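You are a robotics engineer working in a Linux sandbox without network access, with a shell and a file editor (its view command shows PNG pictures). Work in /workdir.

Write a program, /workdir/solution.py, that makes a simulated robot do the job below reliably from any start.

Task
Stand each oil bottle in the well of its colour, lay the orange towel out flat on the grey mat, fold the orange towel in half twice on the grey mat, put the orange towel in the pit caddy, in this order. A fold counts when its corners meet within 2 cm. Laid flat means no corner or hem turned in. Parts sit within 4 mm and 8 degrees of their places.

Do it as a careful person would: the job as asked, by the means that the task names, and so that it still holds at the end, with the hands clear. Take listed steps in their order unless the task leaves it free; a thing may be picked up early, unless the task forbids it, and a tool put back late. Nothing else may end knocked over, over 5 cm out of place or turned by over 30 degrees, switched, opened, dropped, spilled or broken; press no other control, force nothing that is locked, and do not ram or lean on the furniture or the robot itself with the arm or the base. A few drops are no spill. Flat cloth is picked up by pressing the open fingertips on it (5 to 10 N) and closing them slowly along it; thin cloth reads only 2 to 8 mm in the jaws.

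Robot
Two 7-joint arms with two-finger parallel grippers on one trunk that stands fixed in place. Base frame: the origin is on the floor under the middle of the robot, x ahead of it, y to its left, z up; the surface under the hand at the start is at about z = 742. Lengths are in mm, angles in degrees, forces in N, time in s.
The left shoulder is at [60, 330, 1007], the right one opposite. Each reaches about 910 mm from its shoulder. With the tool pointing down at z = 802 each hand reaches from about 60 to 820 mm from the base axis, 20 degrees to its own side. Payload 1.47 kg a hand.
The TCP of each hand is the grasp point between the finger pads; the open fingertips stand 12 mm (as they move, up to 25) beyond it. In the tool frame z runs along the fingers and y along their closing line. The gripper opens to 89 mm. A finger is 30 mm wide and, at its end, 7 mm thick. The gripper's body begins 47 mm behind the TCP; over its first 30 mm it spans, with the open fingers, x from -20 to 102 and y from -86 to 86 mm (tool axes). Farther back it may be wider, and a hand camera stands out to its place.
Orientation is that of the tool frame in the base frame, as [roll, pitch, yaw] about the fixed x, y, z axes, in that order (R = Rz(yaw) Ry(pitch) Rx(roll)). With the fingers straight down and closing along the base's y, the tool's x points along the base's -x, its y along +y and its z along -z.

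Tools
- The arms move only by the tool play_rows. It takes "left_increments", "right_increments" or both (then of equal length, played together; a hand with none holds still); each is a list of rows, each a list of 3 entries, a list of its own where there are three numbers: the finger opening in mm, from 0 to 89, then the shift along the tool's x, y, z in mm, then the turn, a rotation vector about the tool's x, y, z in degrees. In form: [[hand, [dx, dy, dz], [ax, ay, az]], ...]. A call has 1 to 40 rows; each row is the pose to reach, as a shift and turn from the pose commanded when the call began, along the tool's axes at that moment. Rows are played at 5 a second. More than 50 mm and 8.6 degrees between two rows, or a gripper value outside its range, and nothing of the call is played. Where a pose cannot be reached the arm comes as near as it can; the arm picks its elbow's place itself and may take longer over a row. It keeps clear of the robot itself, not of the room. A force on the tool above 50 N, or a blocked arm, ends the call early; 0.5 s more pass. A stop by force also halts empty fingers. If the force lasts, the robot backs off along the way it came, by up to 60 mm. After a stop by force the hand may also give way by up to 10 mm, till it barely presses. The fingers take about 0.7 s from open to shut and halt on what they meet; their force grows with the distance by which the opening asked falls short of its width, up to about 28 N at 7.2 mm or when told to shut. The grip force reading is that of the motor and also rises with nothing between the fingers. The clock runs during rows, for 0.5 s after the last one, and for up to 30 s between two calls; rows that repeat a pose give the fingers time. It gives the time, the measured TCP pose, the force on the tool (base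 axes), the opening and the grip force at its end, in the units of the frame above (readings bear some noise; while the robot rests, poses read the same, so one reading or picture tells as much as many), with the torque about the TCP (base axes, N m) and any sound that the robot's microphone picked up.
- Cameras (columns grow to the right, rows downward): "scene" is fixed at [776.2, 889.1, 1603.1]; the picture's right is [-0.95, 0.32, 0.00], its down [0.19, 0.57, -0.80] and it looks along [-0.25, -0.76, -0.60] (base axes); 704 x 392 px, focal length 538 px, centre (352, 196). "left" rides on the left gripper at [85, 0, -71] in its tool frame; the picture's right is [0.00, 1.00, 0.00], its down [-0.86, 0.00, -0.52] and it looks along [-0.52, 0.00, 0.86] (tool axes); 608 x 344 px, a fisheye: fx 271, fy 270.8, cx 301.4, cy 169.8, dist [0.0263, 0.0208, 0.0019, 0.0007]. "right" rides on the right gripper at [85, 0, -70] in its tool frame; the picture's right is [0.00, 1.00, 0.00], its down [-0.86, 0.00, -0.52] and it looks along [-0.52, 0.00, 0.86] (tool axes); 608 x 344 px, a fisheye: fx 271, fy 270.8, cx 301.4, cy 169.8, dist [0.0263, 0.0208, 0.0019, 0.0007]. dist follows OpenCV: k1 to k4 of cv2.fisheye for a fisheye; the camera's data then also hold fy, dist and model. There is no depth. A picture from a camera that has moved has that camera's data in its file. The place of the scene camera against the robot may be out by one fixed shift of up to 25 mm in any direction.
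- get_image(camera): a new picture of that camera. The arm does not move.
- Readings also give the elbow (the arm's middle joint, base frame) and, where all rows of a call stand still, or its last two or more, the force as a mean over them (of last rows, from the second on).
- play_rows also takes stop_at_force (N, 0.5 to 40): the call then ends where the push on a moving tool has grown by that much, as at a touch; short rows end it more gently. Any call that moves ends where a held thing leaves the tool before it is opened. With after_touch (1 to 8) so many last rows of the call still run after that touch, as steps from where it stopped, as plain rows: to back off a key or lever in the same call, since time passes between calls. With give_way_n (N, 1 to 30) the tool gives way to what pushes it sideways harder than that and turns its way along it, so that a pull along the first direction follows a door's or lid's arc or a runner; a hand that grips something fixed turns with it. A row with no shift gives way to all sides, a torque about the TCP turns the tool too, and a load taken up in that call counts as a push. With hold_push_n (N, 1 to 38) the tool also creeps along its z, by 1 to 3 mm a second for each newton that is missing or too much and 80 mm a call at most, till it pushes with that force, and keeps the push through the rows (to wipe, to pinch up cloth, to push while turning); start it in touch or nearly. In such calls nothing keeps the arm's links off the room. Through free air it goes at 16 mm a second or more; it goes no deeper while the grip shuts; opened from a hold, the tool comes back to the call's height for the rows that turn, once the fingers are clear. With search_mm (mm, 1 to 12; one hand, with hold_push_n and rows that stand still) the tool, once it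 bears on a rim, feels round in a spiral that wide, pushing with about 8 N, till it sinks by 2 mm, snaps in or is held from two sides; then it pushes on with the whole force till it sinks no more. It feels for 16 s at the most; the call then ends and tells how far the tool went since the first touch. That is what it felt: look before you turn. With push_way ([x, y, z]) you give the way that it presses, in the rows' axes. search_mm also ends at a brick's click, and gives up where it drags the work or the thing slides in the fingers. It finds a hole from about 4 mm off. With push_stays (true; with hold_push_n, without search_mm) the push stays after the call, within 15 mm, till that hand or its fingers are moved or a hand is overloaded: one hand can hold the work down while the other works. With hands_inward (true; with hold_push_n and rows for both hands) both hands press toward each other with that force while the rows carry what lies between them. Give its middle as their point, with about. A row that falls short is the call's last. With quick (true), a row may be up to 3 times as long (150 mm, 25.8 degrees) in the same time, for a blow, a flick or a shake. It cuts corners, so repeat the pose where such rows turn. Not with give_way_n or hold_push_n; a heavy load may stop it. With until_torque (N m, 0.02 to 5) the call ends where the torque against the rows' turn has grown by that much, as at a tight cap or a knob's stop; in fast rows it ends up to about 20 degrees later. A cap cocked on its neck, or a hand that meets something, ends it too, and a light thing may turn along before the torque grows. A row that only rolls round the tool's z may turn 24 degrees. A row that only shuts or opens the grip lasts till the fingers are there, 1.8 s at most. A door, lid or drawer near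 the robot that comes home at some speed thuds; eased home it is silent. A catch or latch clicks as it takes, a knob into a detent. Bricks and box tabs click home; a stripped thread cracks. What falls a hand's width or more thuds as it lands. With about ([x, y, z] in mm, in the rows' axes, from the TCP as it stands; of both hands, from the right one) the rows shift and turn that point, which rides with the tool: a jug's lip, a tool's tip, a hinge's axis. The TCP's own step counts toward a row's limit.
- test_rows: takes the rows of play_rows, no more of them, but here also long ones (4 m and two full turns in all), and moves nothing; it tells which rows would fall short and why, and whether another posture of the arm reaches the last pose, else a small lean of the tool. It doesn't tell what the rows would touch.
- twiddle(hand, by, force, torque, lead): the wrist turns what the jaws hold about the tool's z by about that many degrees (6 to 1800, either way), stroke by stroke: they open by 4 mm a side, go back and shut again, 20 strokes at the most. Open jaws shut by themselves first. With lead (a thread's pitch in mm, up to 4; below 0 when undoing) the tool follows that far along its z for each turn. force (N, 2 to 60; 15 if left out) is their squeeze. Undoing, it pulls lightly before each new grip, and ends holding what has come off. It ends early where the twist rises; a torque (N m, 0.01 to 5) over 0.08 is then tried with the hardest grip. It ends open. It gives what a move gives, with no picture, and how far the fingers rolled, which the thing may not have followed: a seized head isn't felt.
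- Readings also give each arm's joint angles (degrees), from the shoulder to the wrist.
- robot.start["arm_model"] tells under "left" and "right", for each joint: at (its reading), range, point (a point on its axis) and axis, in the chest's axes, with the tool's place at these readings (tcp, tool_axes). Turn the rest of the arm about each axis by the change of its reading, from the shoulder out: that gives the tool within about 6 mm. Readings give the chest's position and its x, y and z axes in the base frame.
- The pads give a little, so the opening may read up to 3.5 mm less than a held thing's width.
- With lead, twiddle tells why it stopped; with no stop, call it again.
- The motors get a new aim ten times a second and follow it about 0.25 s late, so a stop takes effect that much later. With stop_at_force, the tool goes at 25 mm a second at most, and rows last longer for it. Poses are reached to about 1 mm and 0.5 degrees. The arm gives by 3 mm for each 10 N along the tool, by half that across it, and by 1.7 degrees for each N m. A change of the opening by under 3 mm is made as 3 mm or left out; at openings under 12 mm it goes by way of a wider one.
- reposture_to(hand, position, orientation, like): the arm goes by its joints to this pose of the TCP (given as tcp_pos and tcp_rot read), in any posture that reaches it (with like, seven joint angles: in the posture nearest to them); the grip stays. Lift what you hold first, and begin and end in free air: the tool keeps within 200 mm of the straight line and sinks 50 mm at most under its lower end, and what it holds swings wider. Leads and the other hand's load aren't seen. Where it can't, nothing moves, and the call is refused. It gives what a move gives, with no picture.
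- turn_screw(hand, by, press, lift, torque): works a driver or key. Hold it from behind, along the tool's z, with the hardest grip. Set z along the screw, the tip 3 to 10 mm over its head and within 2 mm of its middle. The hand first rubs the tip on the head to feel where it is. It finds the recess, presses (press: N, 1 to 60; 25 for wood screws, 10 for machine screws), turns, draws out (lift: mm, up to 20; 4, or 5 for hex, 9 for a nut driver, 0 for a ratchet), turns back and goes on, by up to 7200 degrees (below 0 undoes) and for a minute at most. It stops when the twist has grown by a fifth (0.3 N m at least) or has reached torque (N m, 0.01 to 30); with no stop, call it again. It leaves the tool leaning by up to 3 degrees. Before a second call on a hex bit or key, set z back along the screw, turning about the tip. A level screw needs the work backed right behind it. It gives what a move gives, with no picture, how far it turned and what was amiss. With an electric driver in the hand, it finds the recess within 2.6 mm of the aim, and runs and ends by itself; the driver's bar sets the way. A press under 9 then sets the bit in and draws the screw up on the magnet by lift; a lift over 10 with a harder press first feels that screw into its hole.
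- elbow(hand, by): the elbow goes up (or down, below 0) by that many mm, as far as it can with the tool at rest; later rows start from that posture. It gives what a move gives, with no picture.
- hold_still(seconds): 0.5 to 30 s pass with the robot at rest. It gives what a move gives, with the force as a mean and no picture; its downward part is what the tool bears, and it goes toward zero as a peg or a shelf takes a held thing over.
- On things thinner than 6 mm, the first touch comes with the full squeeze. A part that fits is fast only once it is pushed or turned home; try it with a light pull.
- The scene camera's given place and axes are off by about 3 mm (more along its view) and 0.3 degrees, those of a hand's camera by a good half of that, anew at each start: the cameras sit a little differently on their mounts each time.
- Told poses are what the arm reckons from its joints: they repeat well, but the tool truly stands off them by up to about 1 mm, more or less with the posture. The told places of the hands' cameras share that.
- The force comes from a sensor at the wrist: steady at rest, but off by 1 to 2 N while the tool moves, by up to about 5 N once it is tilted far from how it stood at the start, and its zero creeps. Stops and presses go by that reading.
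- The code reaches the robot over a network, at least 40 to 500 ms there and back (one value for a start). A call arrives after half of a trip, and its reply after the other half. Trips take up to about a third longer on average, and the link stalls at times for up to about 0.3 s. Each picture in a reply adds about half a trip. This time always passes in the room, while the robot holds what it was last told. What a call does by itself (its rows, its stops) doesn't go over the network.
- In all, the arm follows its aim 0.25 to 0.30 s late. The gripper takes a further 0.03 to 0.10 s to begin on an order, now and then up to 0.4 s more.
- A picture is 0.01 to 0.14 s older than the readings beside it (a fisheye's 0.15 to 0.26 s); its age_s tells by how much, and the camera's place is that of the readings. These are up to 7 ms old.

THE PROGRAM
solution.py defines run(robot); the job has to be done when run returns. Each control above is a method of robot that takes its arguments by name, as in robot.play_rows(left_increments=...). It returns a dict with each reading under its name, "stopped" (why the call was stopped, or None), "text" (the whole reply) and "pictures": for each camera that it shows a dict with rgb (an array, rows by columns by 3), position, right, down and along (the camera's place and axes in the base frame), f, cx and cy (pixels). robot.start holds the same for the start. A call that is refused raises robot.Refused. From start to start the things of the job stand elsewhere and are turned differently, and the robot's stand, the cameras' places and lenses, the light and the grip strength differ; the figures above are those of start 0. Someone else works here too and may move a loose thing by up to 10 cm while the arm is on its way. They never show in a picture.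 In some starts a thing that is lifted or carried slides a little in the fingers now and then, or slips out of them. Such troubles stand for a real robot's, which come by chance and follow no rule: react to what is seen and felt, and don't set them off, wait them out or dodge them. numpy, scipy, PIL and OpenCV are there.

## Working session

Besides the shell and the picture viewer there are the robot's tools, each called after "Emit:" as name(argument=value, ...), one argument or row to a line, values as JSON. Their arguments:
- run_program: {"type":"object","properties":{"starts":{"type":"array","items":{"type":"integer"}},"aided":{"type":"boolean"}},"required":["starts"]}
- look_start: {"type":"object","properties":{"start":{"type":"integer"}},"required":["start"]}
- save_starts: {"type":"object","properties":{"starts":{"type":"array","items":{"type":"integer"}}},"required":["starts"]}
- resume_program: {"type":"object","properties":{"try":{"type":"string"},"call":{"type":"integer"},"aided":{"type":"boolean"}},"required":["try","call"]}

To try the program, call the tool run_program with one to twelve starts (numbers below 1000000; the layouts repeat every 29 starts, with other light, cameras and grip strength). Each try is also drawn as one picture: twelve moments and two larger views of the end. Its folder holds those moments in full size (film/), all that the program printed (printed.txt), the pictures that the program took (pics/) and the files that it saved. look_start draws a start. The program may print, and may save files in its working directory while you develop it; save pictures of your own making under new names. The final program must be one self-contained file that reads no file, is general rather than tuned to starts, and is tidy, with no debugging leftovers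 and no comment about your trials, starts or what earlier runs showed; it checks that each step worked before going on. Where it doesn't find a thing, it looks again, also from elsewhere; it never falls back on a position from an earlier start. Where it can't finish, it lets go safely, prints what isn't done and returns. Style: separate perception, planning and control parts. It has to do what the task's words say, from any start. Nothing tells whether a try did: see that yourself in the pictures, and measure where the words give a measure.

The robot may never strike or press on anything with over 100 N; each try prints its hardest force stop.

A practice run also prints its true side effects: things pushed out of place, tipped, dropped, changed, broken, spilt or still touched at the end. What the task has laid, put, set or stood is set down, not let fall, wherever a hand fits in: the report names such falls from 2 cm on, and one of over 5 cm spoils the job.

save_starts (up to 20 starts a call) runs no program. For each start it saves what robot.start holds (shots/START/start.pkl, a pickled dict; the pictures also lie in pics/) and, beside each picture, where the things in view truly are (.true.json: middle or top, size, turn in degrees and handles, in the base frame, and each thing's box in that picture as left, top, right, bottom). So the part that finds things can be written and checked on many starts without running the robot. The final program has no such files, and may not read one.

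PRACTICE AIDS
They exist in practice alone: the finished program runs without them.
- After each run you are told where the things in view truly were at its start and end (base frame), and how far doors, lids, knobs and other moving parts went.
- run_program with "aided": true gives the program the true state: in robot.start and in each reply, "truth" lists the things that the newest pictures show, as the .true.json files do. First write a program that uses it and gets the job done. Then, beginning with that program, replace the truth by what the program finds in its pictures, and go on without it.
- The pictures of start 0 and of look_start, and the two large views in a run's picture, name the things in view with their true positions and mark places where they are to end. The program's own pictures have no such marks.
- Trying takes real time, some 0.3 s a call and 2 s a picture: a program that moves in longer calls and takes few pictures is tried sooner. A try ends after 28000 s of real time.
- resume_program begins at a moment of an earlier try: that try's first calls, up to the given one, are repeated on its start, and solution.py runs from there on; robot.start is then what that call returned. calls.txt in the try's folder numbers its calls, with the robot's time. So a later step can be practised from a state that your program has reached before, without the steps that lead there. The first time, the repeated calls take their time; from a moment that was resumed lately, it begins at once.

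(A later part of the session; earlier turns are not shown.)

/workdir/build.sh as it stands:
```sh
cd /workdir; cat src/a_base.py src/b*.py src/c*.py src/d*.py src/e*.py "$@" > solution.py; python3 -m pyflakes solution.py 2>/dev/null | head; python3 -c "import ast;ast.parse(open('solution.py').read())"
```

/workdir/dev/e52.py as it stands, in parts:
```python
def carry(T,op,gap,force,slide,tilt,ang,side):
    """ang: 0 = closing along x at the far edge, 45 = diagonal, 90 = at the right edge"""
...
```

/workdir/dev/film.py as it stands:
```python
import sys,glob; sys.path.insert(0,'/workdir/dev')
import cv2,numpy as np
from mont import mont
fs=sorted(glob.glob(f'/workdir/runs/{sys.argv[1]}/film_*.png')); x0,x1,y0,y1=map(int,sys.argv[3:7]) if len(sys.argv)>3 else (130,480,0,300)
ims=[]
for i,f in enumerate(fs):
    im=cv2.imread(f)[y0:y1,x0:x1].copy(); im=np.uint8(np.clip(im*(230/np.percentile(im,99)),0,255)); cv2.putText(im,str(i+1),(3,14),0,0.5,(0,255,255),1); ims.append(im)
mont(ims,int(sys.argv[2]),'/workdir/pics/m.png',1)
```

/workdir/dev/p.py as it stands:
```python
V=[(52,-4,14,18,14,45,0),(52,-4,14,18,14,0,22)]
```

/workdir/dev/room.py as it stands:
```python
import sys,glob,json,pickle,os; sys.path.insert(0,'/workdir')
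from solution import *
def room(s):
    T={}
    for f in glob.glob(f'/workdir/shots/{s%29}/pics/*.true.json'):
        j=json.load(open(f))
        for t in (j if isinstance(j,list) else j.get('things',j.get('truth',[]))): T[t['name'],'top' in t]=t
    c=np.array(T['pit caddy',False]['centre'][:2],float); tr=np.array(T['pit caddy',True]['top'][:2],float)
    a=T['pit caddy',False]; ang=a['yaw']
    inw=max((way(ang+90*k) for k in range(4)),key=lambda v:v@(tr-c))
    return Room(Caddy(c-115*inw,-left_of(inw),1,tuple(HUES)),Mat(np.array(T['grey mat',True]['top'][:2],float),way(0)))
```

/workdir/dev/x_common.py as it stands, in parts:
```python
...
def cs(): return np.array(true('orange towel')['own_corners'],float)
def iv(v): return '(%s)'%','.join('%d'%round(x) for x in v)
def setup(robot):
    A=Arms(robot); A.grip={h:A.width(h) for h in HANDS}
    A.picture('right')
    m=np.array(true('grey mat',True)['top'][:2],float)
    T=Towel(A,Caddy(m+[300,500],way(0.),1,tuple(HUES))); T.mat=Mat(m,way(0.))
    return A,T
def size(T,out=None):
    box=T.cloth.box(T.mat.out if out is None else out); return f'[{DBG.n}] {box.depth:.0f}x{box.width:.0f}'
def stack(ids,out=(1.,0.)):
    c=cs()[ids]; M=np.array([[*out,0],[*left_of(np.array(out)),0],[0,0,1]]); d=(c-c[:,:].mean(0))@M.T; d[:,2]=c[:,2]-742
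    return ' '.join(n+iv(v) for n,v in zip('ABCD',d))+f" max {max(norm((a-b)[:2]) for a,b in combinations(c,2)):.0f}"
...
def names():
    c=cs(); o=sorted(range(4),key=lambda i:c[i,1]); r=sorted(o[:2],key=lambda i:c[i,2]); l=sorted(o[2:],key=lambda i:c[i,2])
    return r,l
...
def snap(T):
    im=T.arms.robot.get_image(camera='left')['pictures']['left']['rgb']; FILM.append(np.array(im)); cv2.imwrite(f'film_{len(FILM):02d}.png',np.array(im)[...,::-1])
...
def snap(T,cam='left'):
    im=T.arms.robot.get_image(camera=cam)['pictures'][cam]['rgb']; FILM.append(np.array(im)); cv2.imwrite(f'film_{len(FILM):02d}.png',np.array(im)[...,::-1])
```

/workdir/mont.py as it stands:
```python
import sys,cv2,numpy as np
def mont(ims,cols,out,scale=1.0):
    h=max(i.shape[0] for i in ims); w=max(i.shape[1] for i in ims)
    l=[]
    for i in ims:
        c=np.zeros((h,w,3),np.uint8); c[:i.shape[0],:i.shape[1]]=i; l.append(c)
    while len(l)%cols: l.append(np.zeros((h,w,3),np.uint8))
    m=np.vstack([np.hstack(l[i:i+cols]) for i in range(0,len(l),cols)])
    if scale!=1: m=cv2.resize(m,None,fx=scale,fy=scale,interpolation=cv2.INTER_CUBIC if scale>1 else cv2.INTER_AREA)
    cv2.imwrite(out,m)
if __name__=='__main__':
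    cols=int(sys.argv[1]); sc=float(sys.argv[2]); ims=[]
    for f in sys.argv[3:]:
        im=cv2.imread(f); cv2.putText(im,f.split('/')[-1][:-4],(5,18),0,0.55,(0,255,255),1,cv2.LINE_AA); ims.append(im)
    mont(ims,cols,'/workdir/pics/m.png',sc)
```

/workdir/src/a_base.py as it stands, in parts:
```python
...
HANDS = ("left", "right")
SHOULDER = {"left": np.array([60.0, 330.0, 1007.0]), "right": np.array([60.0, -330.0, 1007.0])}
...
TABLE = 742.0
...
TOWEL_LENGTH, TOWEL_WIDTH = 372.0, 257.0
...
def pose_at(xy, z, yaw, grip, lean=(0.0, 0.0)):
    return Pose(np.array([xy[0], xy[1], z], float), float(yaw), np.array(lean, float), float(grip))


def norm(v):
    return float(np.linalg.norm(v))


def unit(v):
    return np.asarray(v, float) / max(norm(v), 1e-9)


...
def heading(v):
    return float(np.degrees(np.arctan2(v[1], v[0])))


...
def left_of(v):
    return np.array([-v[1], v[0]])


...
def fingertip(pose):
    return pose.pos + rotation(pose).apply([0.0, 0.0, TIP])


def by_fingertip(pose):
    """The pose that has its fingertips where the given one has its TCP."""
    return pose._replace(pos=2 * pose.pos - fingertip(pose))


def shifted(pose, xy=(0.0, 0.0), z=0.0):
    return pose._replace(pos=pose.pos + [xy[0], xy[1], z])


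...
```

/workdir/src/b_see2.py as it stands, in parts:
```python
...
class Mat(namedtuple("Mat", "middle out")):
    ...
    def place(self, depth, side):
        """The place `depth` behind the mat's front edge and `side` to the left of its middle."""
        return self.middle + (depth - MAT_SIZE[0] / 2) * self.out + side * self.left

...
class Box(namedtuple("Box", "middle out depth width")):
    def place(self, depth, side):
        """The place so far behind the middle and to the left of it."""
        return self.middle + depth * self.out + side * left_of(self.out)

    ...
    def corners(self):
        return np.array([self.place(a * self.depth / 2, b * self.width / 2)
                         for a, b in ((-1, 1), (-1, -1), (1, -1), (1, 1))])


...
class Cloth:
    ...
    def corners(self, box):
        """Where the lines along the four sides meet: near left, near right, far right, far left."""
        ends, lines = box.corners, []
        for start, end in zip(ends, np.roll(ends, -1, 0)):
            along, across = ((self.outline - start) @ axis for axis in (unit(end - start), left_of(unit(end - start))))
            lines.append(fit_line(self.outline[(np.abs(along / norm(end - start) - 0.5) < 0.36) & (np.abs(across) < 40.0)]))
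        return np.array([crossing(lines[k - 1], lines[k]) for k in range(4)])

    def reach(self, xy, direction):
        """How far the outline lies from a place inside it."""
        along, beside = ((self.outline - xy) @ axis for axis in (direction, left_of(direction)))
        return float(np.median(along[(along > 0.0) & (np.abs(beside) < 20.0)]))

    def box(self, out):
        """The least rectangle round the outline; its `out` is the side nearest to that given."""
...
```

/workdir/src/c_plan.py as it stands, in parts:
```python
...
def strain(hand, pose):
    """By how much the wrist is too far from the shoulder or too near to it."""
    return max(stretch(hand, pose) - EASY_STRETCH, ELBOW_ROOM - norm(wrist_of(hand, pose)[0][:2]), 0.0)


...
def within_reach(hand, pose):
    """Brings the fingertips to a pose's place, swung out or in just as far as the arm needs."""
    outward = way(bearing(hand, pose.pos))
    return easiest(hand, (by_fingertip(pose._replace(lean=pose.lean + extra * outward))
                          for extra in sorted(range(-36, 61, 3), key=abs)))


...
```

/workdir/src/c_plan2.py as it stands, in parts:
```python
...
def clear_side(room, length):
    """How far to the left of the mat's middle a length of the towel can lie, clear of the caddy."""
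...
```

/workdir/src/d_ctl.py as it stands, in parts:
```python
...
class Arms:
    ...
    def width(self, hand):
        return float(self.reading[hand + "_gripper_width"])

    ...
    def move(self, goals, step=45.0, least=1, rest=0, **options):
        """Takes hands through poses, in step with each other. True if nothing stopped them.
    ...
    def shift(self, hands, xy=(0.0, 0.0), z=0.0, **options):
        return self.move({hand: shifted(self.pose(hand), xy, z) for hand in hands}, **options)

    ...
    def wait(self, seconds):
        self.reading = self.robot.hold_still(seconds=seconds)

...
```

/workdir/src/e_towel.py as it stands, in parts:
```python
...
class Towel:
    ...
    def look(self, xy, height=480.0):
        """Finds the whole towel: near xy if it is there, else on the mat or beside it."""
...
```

Emit:
resume_program(
  try="044_start14",
  call=193,
  aided=true,
)

```text
start 14: the program ran to its end; ended at 518 s after 59 calls; force stops 0; side effects: none; picture: runs/052_start14/film.png
truly, at the start (base frame, mm): pit caddy middle [647.0, 188.0, 761.0], turned 9.0 degrees; green capped oil middle [710.0, 145.0, 793.0], turned 9.0 degrees; yellow capped oil middle [600.0, 128.0, 793.0], turned 9.0 degrees; red capped oil middle [675.0, 190.0, 793.0], turned 9.0 degrees; blue capped oil middle [655.0, 136.0, 793.0], turned 9.0 degrees; purple capped oil middle [619.0, 181.0, 793.0], turned 9.0 degrees; orange towel middle [390.0, 329.0, 763.0], its own corners [[399.0, 315.0, 743.0], [466.0, 399.0, 754.0], [402.0, 430.0, 783.0], [462.0, 247.0, 743.0]], 26% lying open; grey mat top [565.0, -105.0, 741.0], turned 90.0 degrees; pit caddy top [644.0, 207.0, 745.0], turned -171.0 degrees
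truly, at the end (base frame, mm): pit caddy middle [647.0, 188.0, 761.0], turned 9.0 degrees; green capped oil middle [595.0, 65.0, 793.0], turned 9.0 degrees; yellow capped oil middle [630.0, 70.0, 793.0], turned 9.0 degrees; red capped oil middle [664.0, 75.0, 793.0], turned 18.0 degrees; blue capped oil middle [700.0, 81.0, 793.0], turned 9.0 degrees; purple capped oil middle [734.0, 86.0, 793.0], turned 32.0 degrees; orange towel middle [502.0, -194.0, 756.0], its own corners [[586.0, -236.0, 745.0], [603.0, -232.0, 762.0], [603.0, -238.0, 753.0], [590.0, -252.0, 746.0]], 26% lying open; grey mat top [565.0, -105.0, 741.0], turned 90.0 degrees; pit caddy top [644.0, 207.0, 745.0], turned -171.0 degrees; folded club t-shirt middle [445.0, -455.0, 771.0], turned -89.0 degrees; folded club t-shirt middle [455.0, -450.0, 750.0], turned -91.0 degrees; red tape gun middle [724.0, 452.0, 769.0], turned 10.0 degrees; brown spares carton right bottom flap middle [599.0, 615.0, 744.0], turned to -0.0 degrees (shut 90.0, open 0.0); brown spares carton back bottom flap middle [595.0, 645.0, 751.0], turned to 0.0 degrees (shut 90.0, open 0.0); teal club t-shirt middle [736.0, -450.0, 766.0], its own corners (two of the hem, then the upper outer ends) [[744.0, -433.0, 741.0], [686.0, -467.0, 741.0], [649.0, -489.0, 745.0], [809.0, -384.0, 741.0]], the middle of its top edge [621.0, -451.0, 741.0], 24% lying open; brown spares carton right wall middle [682.0, 615.0, 744.0], turned to 2.0 degrees (shut 90.0, open 0.0)
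truly, parts that move: brown spares carton right bottom flap turns from 90 (shut) to 0 (open) degrees: -0 at the start, -0 to -0 on the way, -0 at the end; brown spares carton back bottom flap turns from 90 (shut) to 0 (open) degrees: 0 at the start, 0 to 0 on the way, 0 at the end; brown spares carton right wall turns from 90 (shut) to 0 (open) degrees: 2 at the start, 2 to 2 on the way, 2 at the end; brown spares carton back wall turns from 90 (shut) to 0 (open) degrees: 178 at the start, 178 to 178 on the way, 178 at the end
[2] 196x118 A(7,4,4) B(-11,-12,10) C(1,2,14) D(2,5,21) max 24
(52, -4, 14, 18, 14, 45, 0) z2 M [-0.11  0.    0.03] w10.7 z9 w10.1 hang (266,278,287,296) [4] 199x116 A(-3,7,4) B(-9,-13,9) C(5,1,16) D(7,5,23) max 24
(52, -4, 14, 18, 14, 0, 22) z3 M [ 0.05 -0.06  0.09] w15.5 z10 w14.7 hang (267,273,279,297) [6] 200x117 A(-10,4,3) B(-6,-12,4) C(8,2,11) D(8,8,20) max 24
```

```bash
cd /workdir; python dev/film.py 052_start14 3 90 520 60 344
```

```text
(no output)
```

View /workdir/pics/m.png

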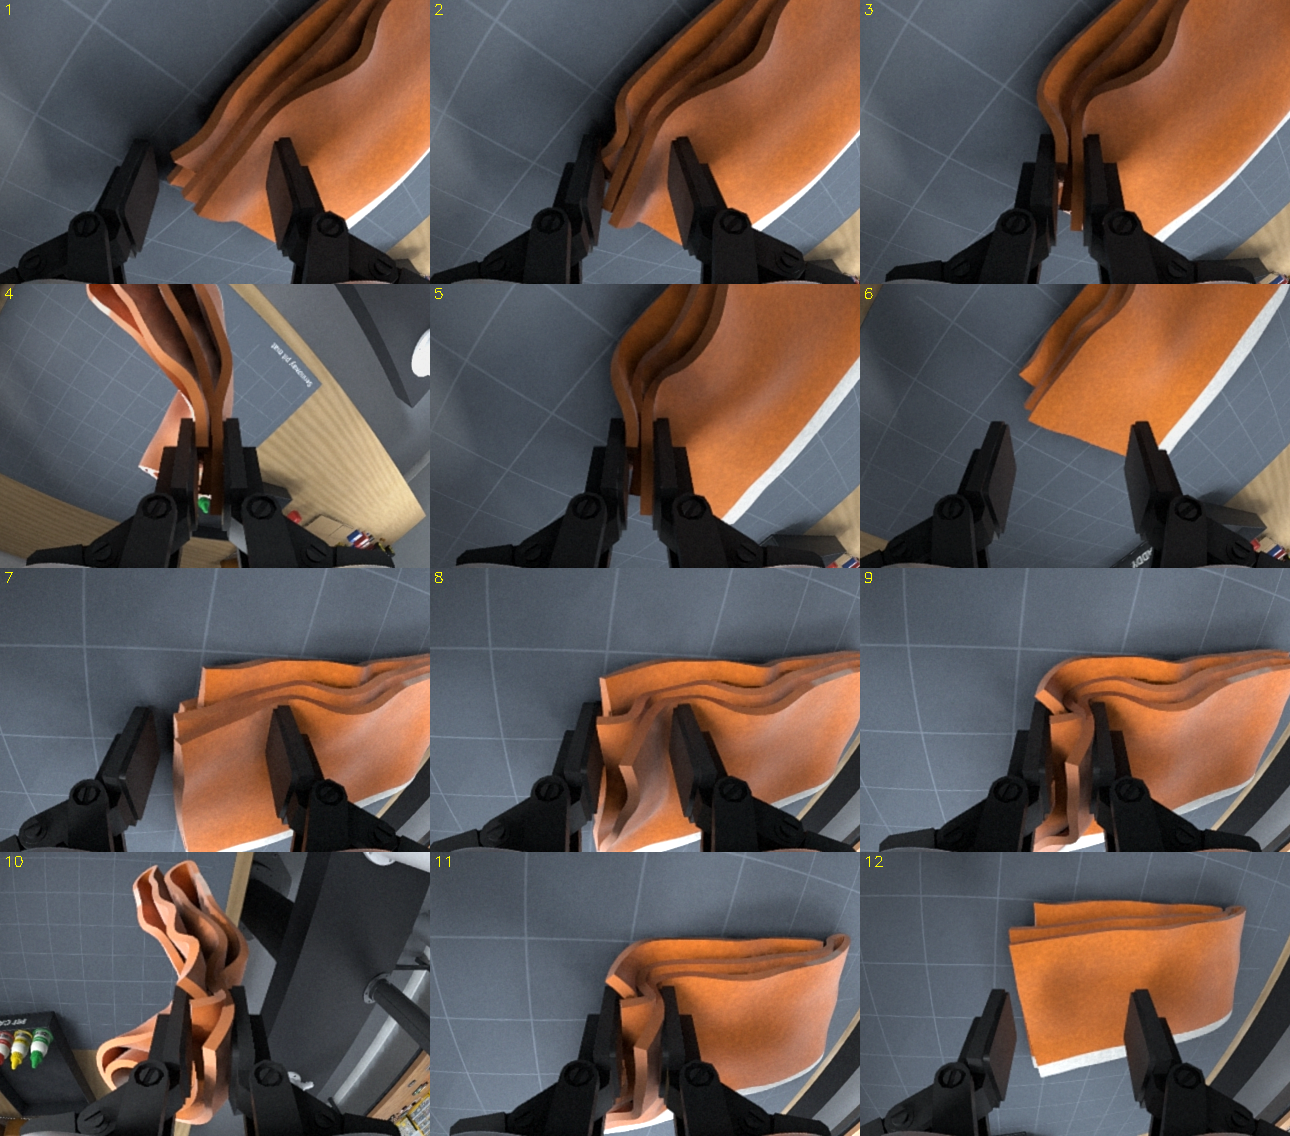

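```bash
cd /workdir; sh build.sh dev/x_common.py dev/hook.py; cd /tmp; cat > /workdir/dev/chk_s.py <<'E'
import sys; sys.path.insert(0,'/workdir/dev')
from room import *
for s in range(29):
    R=room(s); c=R.caddy; side=clear_side(R,TOWEL_LENGTH/2+55.); row=f'{s:2d} mat{np.int32(R.mat.middle)} tray{np.int32(c.tray)} in{heading(c.inward):5.0f} side{side:4.0f} |'
    for h in HANDS:
        row+=' '+h[0]+':'
        for sg in (-1,1):
            xy=c.tray+62*c.inward+sg*28*left_of(c.inward)
            p=within_reach(h,pose_at(xy,TABLE+20,0,0)); row+='%3.0f'%(norm(p.lean) if not strain(h,p) else 99)
        row+=' /'
        for d,sd in ((205,-98),(205,98),(80,-98),(80,98)):
            xy=R.mat.place(d,side+sd); row+='%4.0f'%norm(xy-SHOULDER[h][:2])
        row+=' |'
    print(row)
E
python /workdir/dev/chk_s.py
```

```text
Traceback (most recent call last):
  File "/workdir/dev/chk_s.py", line 2, in <module>
    from room import *
  File "/workdir/dev/room.py", line 2, in <module>
    from solution import *
  File "/workdir/solution.py", line 1620, in <module>
    _run=run
         ^^^
NameError: name 'run' is not defined
```

```bash
cd /workdir; sh build.sh dev/e43.py dev/hook.py; cd /tmp; python /workdir/dev/chk_s.py
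```

```text
 0 mat[ 565 -305] tray[695  47] in    1 side  70 | l: 15  9 / 809 658 744 576 | r: 21 27 / 463 502 338 389 |
 1 mat[ 465 -255] tray[635 -15] in  -76 side  70 | l:  0  9 / 712 553 658 480 | r:  0  0 / 366 437 243 340 |
 2 mat[ 465 -205] tray[568  48] in -112 side -10 | l:  0  0 / 738 576 686 506 | r:  0  0 / 363 421 239 319 |
 3 mat[ 515 -305] tray[658  54] in    3 side  70 | l:  6  3 / 781 623 723 549 | r: 12 18 / 413 456 288 347 |
 4 mat[ 515 -155] tray[571  95] in  -98 side -25 | l:  0  0 / 735 583 673 503 | r:  0  0 / 416 482 293 380 |
 5 mat[ 465 -205] tray[608 162] in    0 side  70 | l:  0  0 / 670 516 611 437 | r: 15 24 / 376 466 257 377 |
 6 mat[ 515 -105] tray[698 187] in   15 side   5 | l:  6  0 / 670 530 601 440 | r: 51 99 / 434 527 317 436 |
 7 mat[ 465 -255] tray[528  17] in  -76 side -25 | l:  0  0 / 796 628 747 565 | r:  0  0 / 366 392 243 280 |
 8 mat[ 515 -255] tray[735  76] in  -10 side  70 | l: 21 18 / 739 587 677 507 | r: 30 42 / 416 479 292 377 |
 9 mat[ 565 -105] tray[727 250] in    3 side  70 | l:  9  9 / 655 534 573 431 | r: 99 99 / 503 607 391 518 |
10 mat[ 515 -205] tray[574  80] in  -91 side   5 | l:  0  0 / 752 598 691 519 | r:  0  0 / 414 472 290 367 |
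11 mat[ 615 -205] tray[761 152] in   -1 side  70 | l: 21 18 / 762 631 684 534 | r: 99 99 / 522 591 400 486 |
12 mat[ 515 -305] tray[656 -58] in  -49 side  45 | l: 15 18 / 802 642 746 570 | r:  0  3 / 414 446 289 333 |
13 mat[ 615 -205] tray[680  79] in  -86 side   0 | l:  0  6 / 815 674 742 584 | r:  0  9 / 514 559 389 448 |
14 mat[ 565 -105] tray[643 207] in   99 side -20 | l:  0  0 / 721 585 648 492 | r: 42 27 / 475 553 355 454 |
15 mat[ 565 -155] tray[645  99] in    5 side -45 | l:  0  0 / 780 633 713 549 | r: 15 24 / 464 516 340 408 |
16 mat[ 565 -155] tray[751 132] in  -33 side  70 | l: 18 21 / 691 561 614 463 | r: 33 99 / 486 576 369 482 |
17 mat[ 565 -155] tray[743 193] in   -1 side  70 | l: 15 12 / 691 561 614 463 | r: 99 99 / 486 576 369 482 |
18 mat[ 515 -255] tray[625  34] in  166 side  50 | l:  0  0 / 756 601 695 523 | r:  0  0 / 414 469 289 364 |
19 mat[ 465 -305] tray[546 -39] in  -85 side -20 | l:  0  0 / 836 665 790 606 | r:  0  0 / 375 377 256 259 |
20 mat[ 465 -105] tray[608 262] in    0 side  70 | l:  0  0 / 588 451 521 358 | r: 33 51 / 413 535 309 459 |
21 mat[ 615 -155] tray[658 106] in  168 side   5 | l:  0  0 / 773 640 696 544 | r:  6  0 / 520 583 397 477 |
22 mat[ 565 -155] tray[714 160] in   -8 side  70 | l:  9  9 / 691 561 614 463 | r: 39 99 / 486 576 369 482 |
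23 mat[ 465 -105] tray[686 189] in  -89 side  70 | l:  0  0 / 588 451 521 358 | r: 12 24 / 413 535 309 459 |
24 mat[ 465 -255] tray[632  31] in  -92 side  70 | l:  0  0 / 712 553 658 480 | r:  0  0 / 366 437 243 340 |
25 mat[ 565 -255] tray[724 104] in    4 side  70 | l: 18 12 / 768 623 700 537 | r: 36 48 / 465 523 341 416 |
26 mat[ 565 -255] tray[678  48] in   69 side   0 | l:  3  0 / 825 672 762 593 | r: 21 15 / 464 494 339 380 |
27 mat[ 465 -255] tray[691  85] in   -2 side  70 | l: 12  6 / 712 553 658 480 | r: 21 30 / 366 437 243 340 |
28 mat[ 515 -255] tray[631  71] in  -14 side  70 | l:  0  0 / 739 587 677 507 | r:  6 15 / 416 479 292 377 |
```

```bash
cd /workdir; cat > dev/e53.py <<'E'
def fold2(T,op=44.,gap=-4.,force=12.,tilt=8.,along=60.,short=0.,lean=18.,film=True):
    A=T.arms; cl=T.cloth; box=cl.box(T.mat.out); nl,nr=cl.corners(box)[:2]; over=unit(nl-nr)
    mid=box.place(box.depth/2-along,0.); start,end=(mid+s*cl.reach(mid,s*over)*over for s in (-1,1))
    start=start+3*over; end=end-3*over
    yaw=heading(over)-90; slide=(op/2-4)*over
    pose=by_fingertip(pose_at(start+(gap+op/2)*over,TABLE,yaw,op,tilt*over))
    A.move({'right':[shifted(pose,z=150.),shifted(pose,z=45.)]})
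    A.move({'right':shifted(pose,z=-12.)},step=5.,stop_at_force=2.5)
    A.move({'right':A.pose('right')},least=8,hold_push_n=force,push_stays=True); snap(T,'right')
    print('z%.0f'%(fingertip(A.pose('right'))[2]-742),'M',np.round(A.reading['right_moment'],2),end=' ')
    A.move({'right':shifted(A.pose('right'),slide)._replace(grip=0.)},least=9,hold_push_n=force); A.wait(.5); snap(T,'right')
    print('w%.1f'%A.width('right'),end=' ')
    r=norm(end-start)/2-(op+gap-4); legs=[]
    for s in (.2,.35,.5,.65,.8,.92,1.):
        xy=(start+end)/2-over*(r*np.cos(np.pi*s)+short*s); z=TABLE+3+23*s+.8*r*np.sin(np.pi*s)
        legs.append({'right':by_fingertip(pose_at(xy,z,yaw,0.,(tilt-(tilt+lean)*s)*over))})
    T.carry(legs[:3],15.); A.wait(.5); snap(T,'right'); T.carry(legs[3:],15.); A.wait(.5); snap(T,'right')
    A.move({'right':shifted(A.pose('right'),slide)._replace(grip=op+6)},least=6,rest=2); snap(T,'right')
    A.shift(['right'],10*over,40.,step=12.,rest=2); snap(T,'right'); A.shift(['right'],z=100.)
    return box.place(0.,box.width/4)
def run(robot):
    A,T=setup(robot)
    T.look(cs()[:,:2].mean(0)-[95,0],380.)
    r,l=names(); c=cs()
    if c[l[1],0]<c[l[0],0]-3 and abs(c[l[1],2]-c[l[0],2])<3: l=l[::-1]
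    print('L',iv(c[l[1]]-c[l[0]]),'R',iv(c[r[1]]-c[r[0]]))
    ids=[l[0],l[1],r[1],r[0]]
    T.look(fold2(T,**P),330.); print(P,size(T),stack(ids))
E
echo "P=dict()" > dev/p.py; sh build.sh dev/x_common.py dev/p.py dev/e53.py dev/hook.py
```

```text
(no output)
```

Emit:
resume_program(
  try="040_start11",
  call=108,
  aided=true,
)

```text
start 11: the program ran to its end; ended at 264 s after 28 calls; force stops 0; side effects: none; picture: runs/053_start11/film.png
truly, at the start (base frame, mm): pit caddy middle [742.0, 153.0, 760.0], turned -91.0 degrees; green capped oil middle [689.0, 98.0, 791.0], turned -91.0 degrees; yellow capped oil middle [691.0, 210.0, 791.0], turned -91.0 degrees; red capped oil middle [740.0, 125.0, 791.0], turned -91.0 degrees; blue capped oil middle [690.0, 154.0, 791.0], turned -91.0 degrees; purple capped oil middle [741.0, 181.0, 791.0], turned -91.0 degrees; orange towel middle [460.0, 227.0, 763.0], its own corners [[470.0, 221.0, 743.0], [546.0, 291.0, 763.0], [486.0, 316.0, 791.0], [509.0, 102.0, 743.0]], 26% lying open; grey mat top [615.0, -205.0, 741.0], turned 90.0 degrees; pit caddy top [762.0, 152.0, 744.0], turned 89.0 degrees; brown spares carton right bottom flap middle [650.0, 515.0, 744.0], turned to -0.0 degrees (shut 90.0, open 0.0); brown spares carton back bottom flap middle [646.0, 545.0, 751.0], turned to 0.0 degrees (shut 90.0, open 0.0)
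truly, at the end (base frame, mm): pit caddy middle [742.0, 153.0, 760.0], turned -91.0 degrees; green capped oil middle [689.0, 98.0, 791.0], turned -91.0 degrees; yellow capped oil middle [691.0, 210.0, 791.0], turned -91.0 degrees; red capped oil middle [740.0, 125.0, 791.0], turned -91.0 degrees; blue capped oil middle [690.0, 154.0, 791.0], turned -91.0 degrees; purple capped oil middle [741.0, 181.0, 791.0], turned -91.0 degrees; orange towel middle [522.0, -102.0, 752.0], its own corners [[602.0, 2.0, 756.0], [609.0, -10.0, 750.0], [600.0, -14.0, 744.0], [596.0, -261.0, 744.0]], 41% lying open; grey mat top [615.0, -205.0, 741.0], turned 90.0 degrees; pit caddy top [762.0, 152.0, 744.0], turned 89.0 degrees; brown spares carton right bottom flap middle [650.0, 515.0, 744.0], turned to -0.0 degrees (shut 90.0, open 0.0); brown spares carton back bottom flap middle [646.0, 545.0, 751.0], turned to 0.0 degrees (shut 90.0, open 0.0); brown spares carton right wall middle [732.0, 515.0, 744.0], turned to 2.0 degrees (shut 90.0, open 0.0); brown spares carton back wall middle [732.0, 545.0, 751.0], turned to 178.0 degrees (shut 90.0, open 0.0); red tape gun middle [774.0, 352.0, 769.0], turned 10.0 degrees
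truly, parts that move: brown spares carton right bottom flap turns from 90 (shut) to 0 (open) degrees: -0 at the start, -0 to -0 on the way, -0 at the end; brown spares carton back bottom flap turns from 90 (shut) to 0 (open) degrees: 0 at the start, 0 to 0 on the way, 0 at the end; brown spares carton right wall turns from 90 (shut) to 0 (open) degrees: 2 at the start, 2 to 2 on the way, 2 at the end; brown spares carton back wall turns from 90 (shut) to 0 (open) degrees: 178 at the start, 178 to 178 on the way, 178 at the end
L (9,5,6) R (9,4,15)
z1 M [0.1  0.08 0.06] w4.5 {} [3] 195x263 A(-2,57,2) B(7,61,8) C(0,73,14) D(-6,-190,2) max 263
```

Emit:
resume_program(
  try="040_start1",
  call=87,
  aided=true,
)

```text
start 1: the program ran to its end; ended at 224 s after 28 calls; force stops 0; side effects: none; picture: runs/054_start1/film.png
truly, at the start (base frame, mm): pit caddy middle [631.0, 4.0, 761.0], turned -166.0 degrees; green capped oil middle [564.0, 41.0, 793.0], turned -166.0 degrees; yellow capped oil middle [673.0, 68.0, 792.0], turned -166.0 degrees; red capped oil middle [603.0, -1.0, 793.0], turned -166.0 degrees; blue capped oil middle [618.0, 55.0, 792.0], turned -166.0 degrees; purple capped oil middle [658.0, 13.0, 793.0], turned -166.0 degrees; orange towel middle [323.0, 154.0, 762.0], its own corners [[334.0, 143.0, 743.0], [412.0, 199.0, 751.0], [356.0, 238.0, 776.0], [361.0, 19.0, 743.0]], 25% lying open; grey mat top [465.0, -255.0, 741.0], turned 90.0 degrees; pit caddy top [636.0, -16.0, 745.0], turned 14.0 degrees; red tape gun middle [624.0, 302.0, 769.0], turned 10.0 degrees; brown spares carton right bottom flap middle [499.0, 465.0, 744.0], turned to -0.0 degrees (shut 90.0, open 0.0); brown spares carton back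 bottom flap middle [495.0, 495.0, 751.0], turned to 0.0 degrees (shut 90.0, open 0.0); brown spares carton right wall middle [582.0, 465.0, 744.0], turned to 2.0 degrees (shut 90.0, open 0.0); brown spares carton back wall middle [582.0, 495.0, 751.0], turned to 178.0 degrees (shut 90.0, open 0.0)
truly, at the end (base frame, mm): pit caddy middle [631.0, 4.0, 761.0], turned -166.0 degrees; green capped oil middle [564.0, 41.0, 793.0], turned -166.0 degrees; yellow capped oil middle [673.0, 68.0, 792.0], turned -166.0 degrees; red capped oil middle [603.0, -1.0, 793.0], turned -166.0 degrees; blue capped oil middle [618.0, 55.0, 792.0], turned -166.0 degrees; purple capped oil middle [658.0, 13.0, 793.0], turned -166.0 degrees; orange towel middle [362.0, -121.0, 756.0], its own corners [[437.0, -55.0, 764.0], [439.0, -62.0, 744.0], [452.0, -62.0, 748.0], [440.0, -35.0, 759.0]], 27% lying open; grey mat top [465.0, -255.0, 741.0], turned 90.0 degrees; pit caddy top [636.0, -16.0, 745.0], turned 14.0 degrees; brown spares carton right bottom flap middle [499.0, 465.0, 744.0], turned to -0.0 degrees (shut 90.0, open 0.0); brown spares carton back bottom flap middle [495.0, 495.0, 751.0], turned to 0.0 degrees (shut 90.0, open 0.0); brown spares carton right wall middle [582.0, 465.0, 744.0], turned to 2.0 degrees (shut 90.0, open 0.0); brown spares carton back wall middle [582.0, 495.0, 751.0], turned to 178.0 degrees (shut 90.0, open 0.0); red tape gun middle [624.0, 302.0, 769.0], turned 10.0 degrees; brown spares carton back top flap middle [668.0, 495.0, 751.0], turned to 0.0 degrees (shut 90.0, open 0.0); brown spares carton front bottom flap middle [495.0, 635.0, 742.0], turned to 0.0 degrees (shut 90.0, open 0.0)
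truly, parts that move: brown spares carton right bottom flap turns from 90 (shut) to 0 (open) degrees: -0 at the start, -0 to -0 on the way, -0 at the end; brown spares carton back bottom flap turns from 90 (shut) to 0 (open) degrees: 0 at the start, 0 to 0 on the way, 0 at the end; brown spares carton right wall turns from 90 (shut) to 0 (open) degrees: 2 at the start, 2 to 2 on the way, 2 at the end; brown spares carton back wall turns from 90 (shut) to 0 (open) degrees: 178 at the start, 178 to 178 on the way, 178 at the end; brown spares carton back top flap turns from 90 (shut) to 0 (open) degrees: 0 at the start, 0 to 0 on the way, 0 at the end; brown spares carton front bottom flap turns from 90 (shut) to 0 (open) degrees: 0 at the start, 0 to 0 on the way, 0 at the end; brown spares carton left bottom flap turns from 90 (shut) to 0 (open) degrees: 0 at the start, 0 to 0 on the way, 0 at the end; brown spares carton left wall turns from 90 (shut) to 0 (open) degrees: 2 at the start, 2 to 2 on the way, 2 at the end
L (14,0,5) R (9,2,4)
z0 M [ 0.06 -0.02  0.04] w11.2 {} [3] 197x149 A(-3,-8,2) B(10,-8,6) C(-2,18,17) D(-5,-2,22) max 30
```

```bash
cd /workdir; cat > dev/film.py <<'E'
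import sys,glob; sys.path.insert(0,'/workdir/dev')
import cv2,numpy as np
from mont import mont
fs=[f for d in sys.argv[1].split(',') for f in sorted(glob.glob(f'/workdir/runs/{d}/film_*.png'))]; x0,x1,y0,y1=map(int,sys.argv[3:7]) if len(sys.argv)>3 else (110,500,70,344)
ims=[]
for i,f in enumerate(fs):
    im=cv2.imread(f)[y0:y1,x0:x1].copy(); im=np.uint8(np.clip(im*(230/np.percentile(im,99)),0,255)); cv2.putText(im,str(i+1),(3,14),0,0.5,(0,255,255),1); ims.append(im)
mont(ims,int(sys.argv[2]),'/workdir/pics/m.png',1)
E
python dev/film.py 053_start11,054_start1 3
```

```text
(no output)
```

View /workdir/pics/m.png

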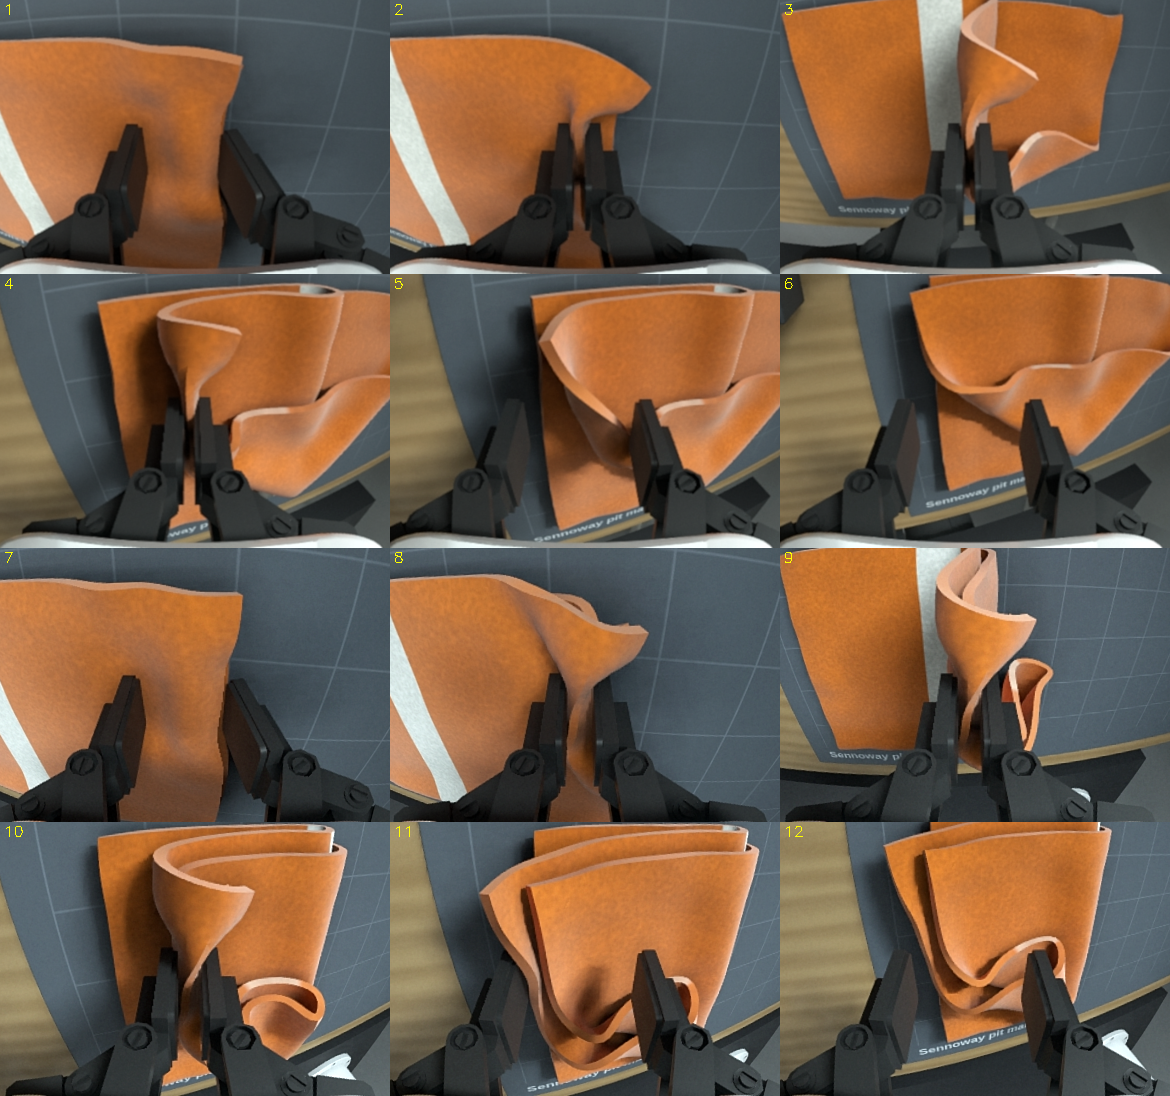

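```bash
cd /workdir; ls; wc -l src/*.py dev/*.py; cat src/a_base.py
```

```text
build.sh
dev
geo.py
last.sh
mont.py
pics
runs
shots
solution.py
src
start0
summ.py
top.py
   126 src/a_base.py
   254 src/b_see.py
   177 src/b_see2.py
   122 src/c_plan.py
   280 src/c_plan2.py
    84 src/c_plan3.py
   107 src/d_ctl.py
   178 src/e_bottles.py
   214 src/e_towel.py
    17 dev/chk_b.py
    16 dev/chk_f.py
    10 dev/chk_l.py
    14 dev/chk_s.py
    10 dev/chk_t.py
    56 dev/ctl0.py
   161 dev/ctl1.py
    10 dev/data.py
    12 dev/dry.py
    18 dev/e1.py
    16 dev/e10.py
    18 dev/e11.py
    17 dev/e12.py
     8 dev/e13.py
     9 dev/e14.py
    17 dev/e15.py
    17 dev/e16.py
    18 dev/e17.py
    17 dev/e2.py
    34 dev/e20.py
    40 dev/e21.py
    30 dev/e3.py
     9 dev/e30.py
    36 dev/e31.py
    39 dev/e32.py
    12 dev/e33.py
     6 dev/e34.py
    29 dev/e35.py
    34 dev/e36.py
    27 dev/e4.py
    20 dev/e40.py
    22 dev/e41.py
    25 dev/e42.py
    26 dev/e43.py
     6 dev/e45.py
    28 dev/e46.py
    25 dev/e48.py
    28 dev/e5.py
    32 dev/e50.py
    33 dev/e51.py
    35 dev/e52.py
    28 dev/e53.py
    37 dev/e6.py
    31 dev/e7.py
    23 dev/e8.py
    20 dev/e9.py
     8 dev/ends.py
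     8 dev/film.py
    15 dev/heaps.py
    41 dev/hook.py
    10 dev/lastn.py
    24 dev/lay.py
     1 dev/p.py
    15 dev/pl.py
    11 dev/room.py
    15 dev/seq.py
    24 dev/show.py
     6 dev/tab.py
    19 dev/tint.py
    17 dev/tips.py
     7 dev/vp.py
    38 dev/x_common.py
  2977 total
"""Stands the oil bottles in their wells, spreads and folds the towel, and puts it in the caddy.

The file has five parts: geometry, perception, planning, control and the steps of the job.
Lengths are in mm, angles in degrees, forces in N; places are in the robot's base frame.
"""
from collections import namedtuple
from contextlib import suppress
from itertools import combinations, permutations, product

import cv2
import numpy as np
from scipy.spatial.transform import Rotation

# The robot
HANDS = ("left", "right")
SHOULDER = {"left": np.array([60.0, 330.0, 1007.0]), "right": np.array([60.0, -330.0, 1007.0])}
WRIST_TO_TCP = 247.0
WRIST_OFFSET = 76.0
FULL_STRETCH = 640.0            # shoulder to wrist, with the elbow not quite straight
EASY_STRETCH = 625.0
ELBOW_ROOM = 300.0              # a wrist nearer to its shoulder drives the elbow back
CAMERA_IN_TOOL = np.array([85.0, 0.0, -71.0])
CLEAR_VIEW = 21.0               # from the tool's z to the middle of what the fingers leave free
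TIP = 25.0                      # how far the nearly shut fingertips stand beyond the TCP
OPEN = 89.0

# The things
TABLE = 742.0
HUES = {"red": 4.0, "yellow": 54.0, "green": 135.0, "blue": 218.0, "purple": 279.0}
RIM = 776.5                     # height of the rings on the wells
WELL_PITCH = 35.5
WELLS_TO_TRAY = 135.0           # from the row of wells to the middle of the tray
CADDY_SIZE = (274.0, 184.0)
WELLS_TO_MIDDLE = 115.0
FLOOR = 744.5                   # floor of the tray and of the wells
BOTTLE_RADIUS = 13.0
BOTTLE_HEIGHT = 95.0
CAP_HEIGHT = 78.0               # middle of the cap over the bottle's foot
GRIP_HEIGHT = 66.0              # TCP over the foot of a held bottle
FOOT_HIDDEN = 1.3               # the foot's rounded edge looks this much farther off than it is
MAT_SIZE = np.array([494.0, 474.0])
TOWEL_LENGTH, TOWEL_WIDTH = 372.0, 257.0
CARRY = 1135.0                  # height of fingertips that carry the hanging towel
FRONT = 45.0                    # how far behind the mat's front edge the towel is laid
WIDE_HOLD = 285.0               # hands farther apart than this don't hold a short hem
TRAIL_SLANT = 30.0
TRAIL_SKEW = 25.0


# ======================================================================================
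# Geometry
# ======================================================================================

Pose = namedtuple("Pose", "pos yaw lean grip")
Pose.__doc__ = """A pose of a hand: the tool points down with its camera toward the heading
`yaw`; then the fingers swing out along the level vector `lean`, by its length in degrees."""


def pose_at(xy, z, yaw, grip, lean=(0.0, 0.0)):
    return Pose(np.array([xy[0], xy[1], z], float), float(yaw), np.array(lean, float), float(grip))


def norm(v):
    return float(np.linalg.norm(v))


def unit(v):
    return np.asarray(v, float) / max(norm(v), 1e-9)


def wrap(angle):
    return (angle + 180.0) % 360.0 - 180.0


def heading(v):
    return float(np.degrees(np.arctan2(v[1], v[0])))


def way(angle):
    return np.array([np.cos(np.radians(angle)), np.sin(np.radians(angle))])


def left_of(v):
    return np.array([-v[1], v[0]])


def swing(lean):
    return Rotation.from_rotvec([lean[1], -lean[0], 0.0], degrees=True)


def rotation(pose):
    return swing(pose.lean) * Rotation.from_euler("xyz", [180.0, 0.0, pose.yaw], degrees=True)


def pose_from(position, turn, grip):
    axis = turn.apply([0.0, 0.0, 1.0])
    lean = unit(axis[:2]) * np.degrees(np.arctan2(norm(axis[:2]), -axis[2]))
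    yaw = heading((swing(lean).inv() * turn).apply([1.0, 0.0, 0.0]))
    return Pose(np.array(position, float), yaw, lean, grip)


def fingertip(pose):
    return pose.pos + rotation(pose).apply([0.0, 0.0, TIP])


def by_fingertip(pose):
    """The pose that has its fingertips where the given one has its TCP."""
    return pose._replace(pos=2 * pose.pos - fingertip(pose))


def shifted(pose, xy=(0.0, 0.0), z=0.0):
    return pose._replace(pos=pose.pos + [xy[0], xy[1], z])


def project(picture, points):
    """Pixels (column, row) at which a hand camera shows points of the base frame."""
    d = np.asarray(points, float) - picture["position"]
    x, y, z = d @ picture["right"], d @ picture["down"], d @ picture["along"]
    r = np.maximum(np.hypot(x, y), 1e-9)
    angle = np.arctan2(r, z)
    k, a2 = picture["dist"], angle * angle
    scale = angle * (1 + a2 * (k[0] + a2 * (k[1] + a2 * (k[2] + a2 * k[3])))) / r
    return np.stack([picture["cx"] + picture["f"] * x * scale,
                     picture["cy"] + picture["fy"] * y * scale], -1)
```

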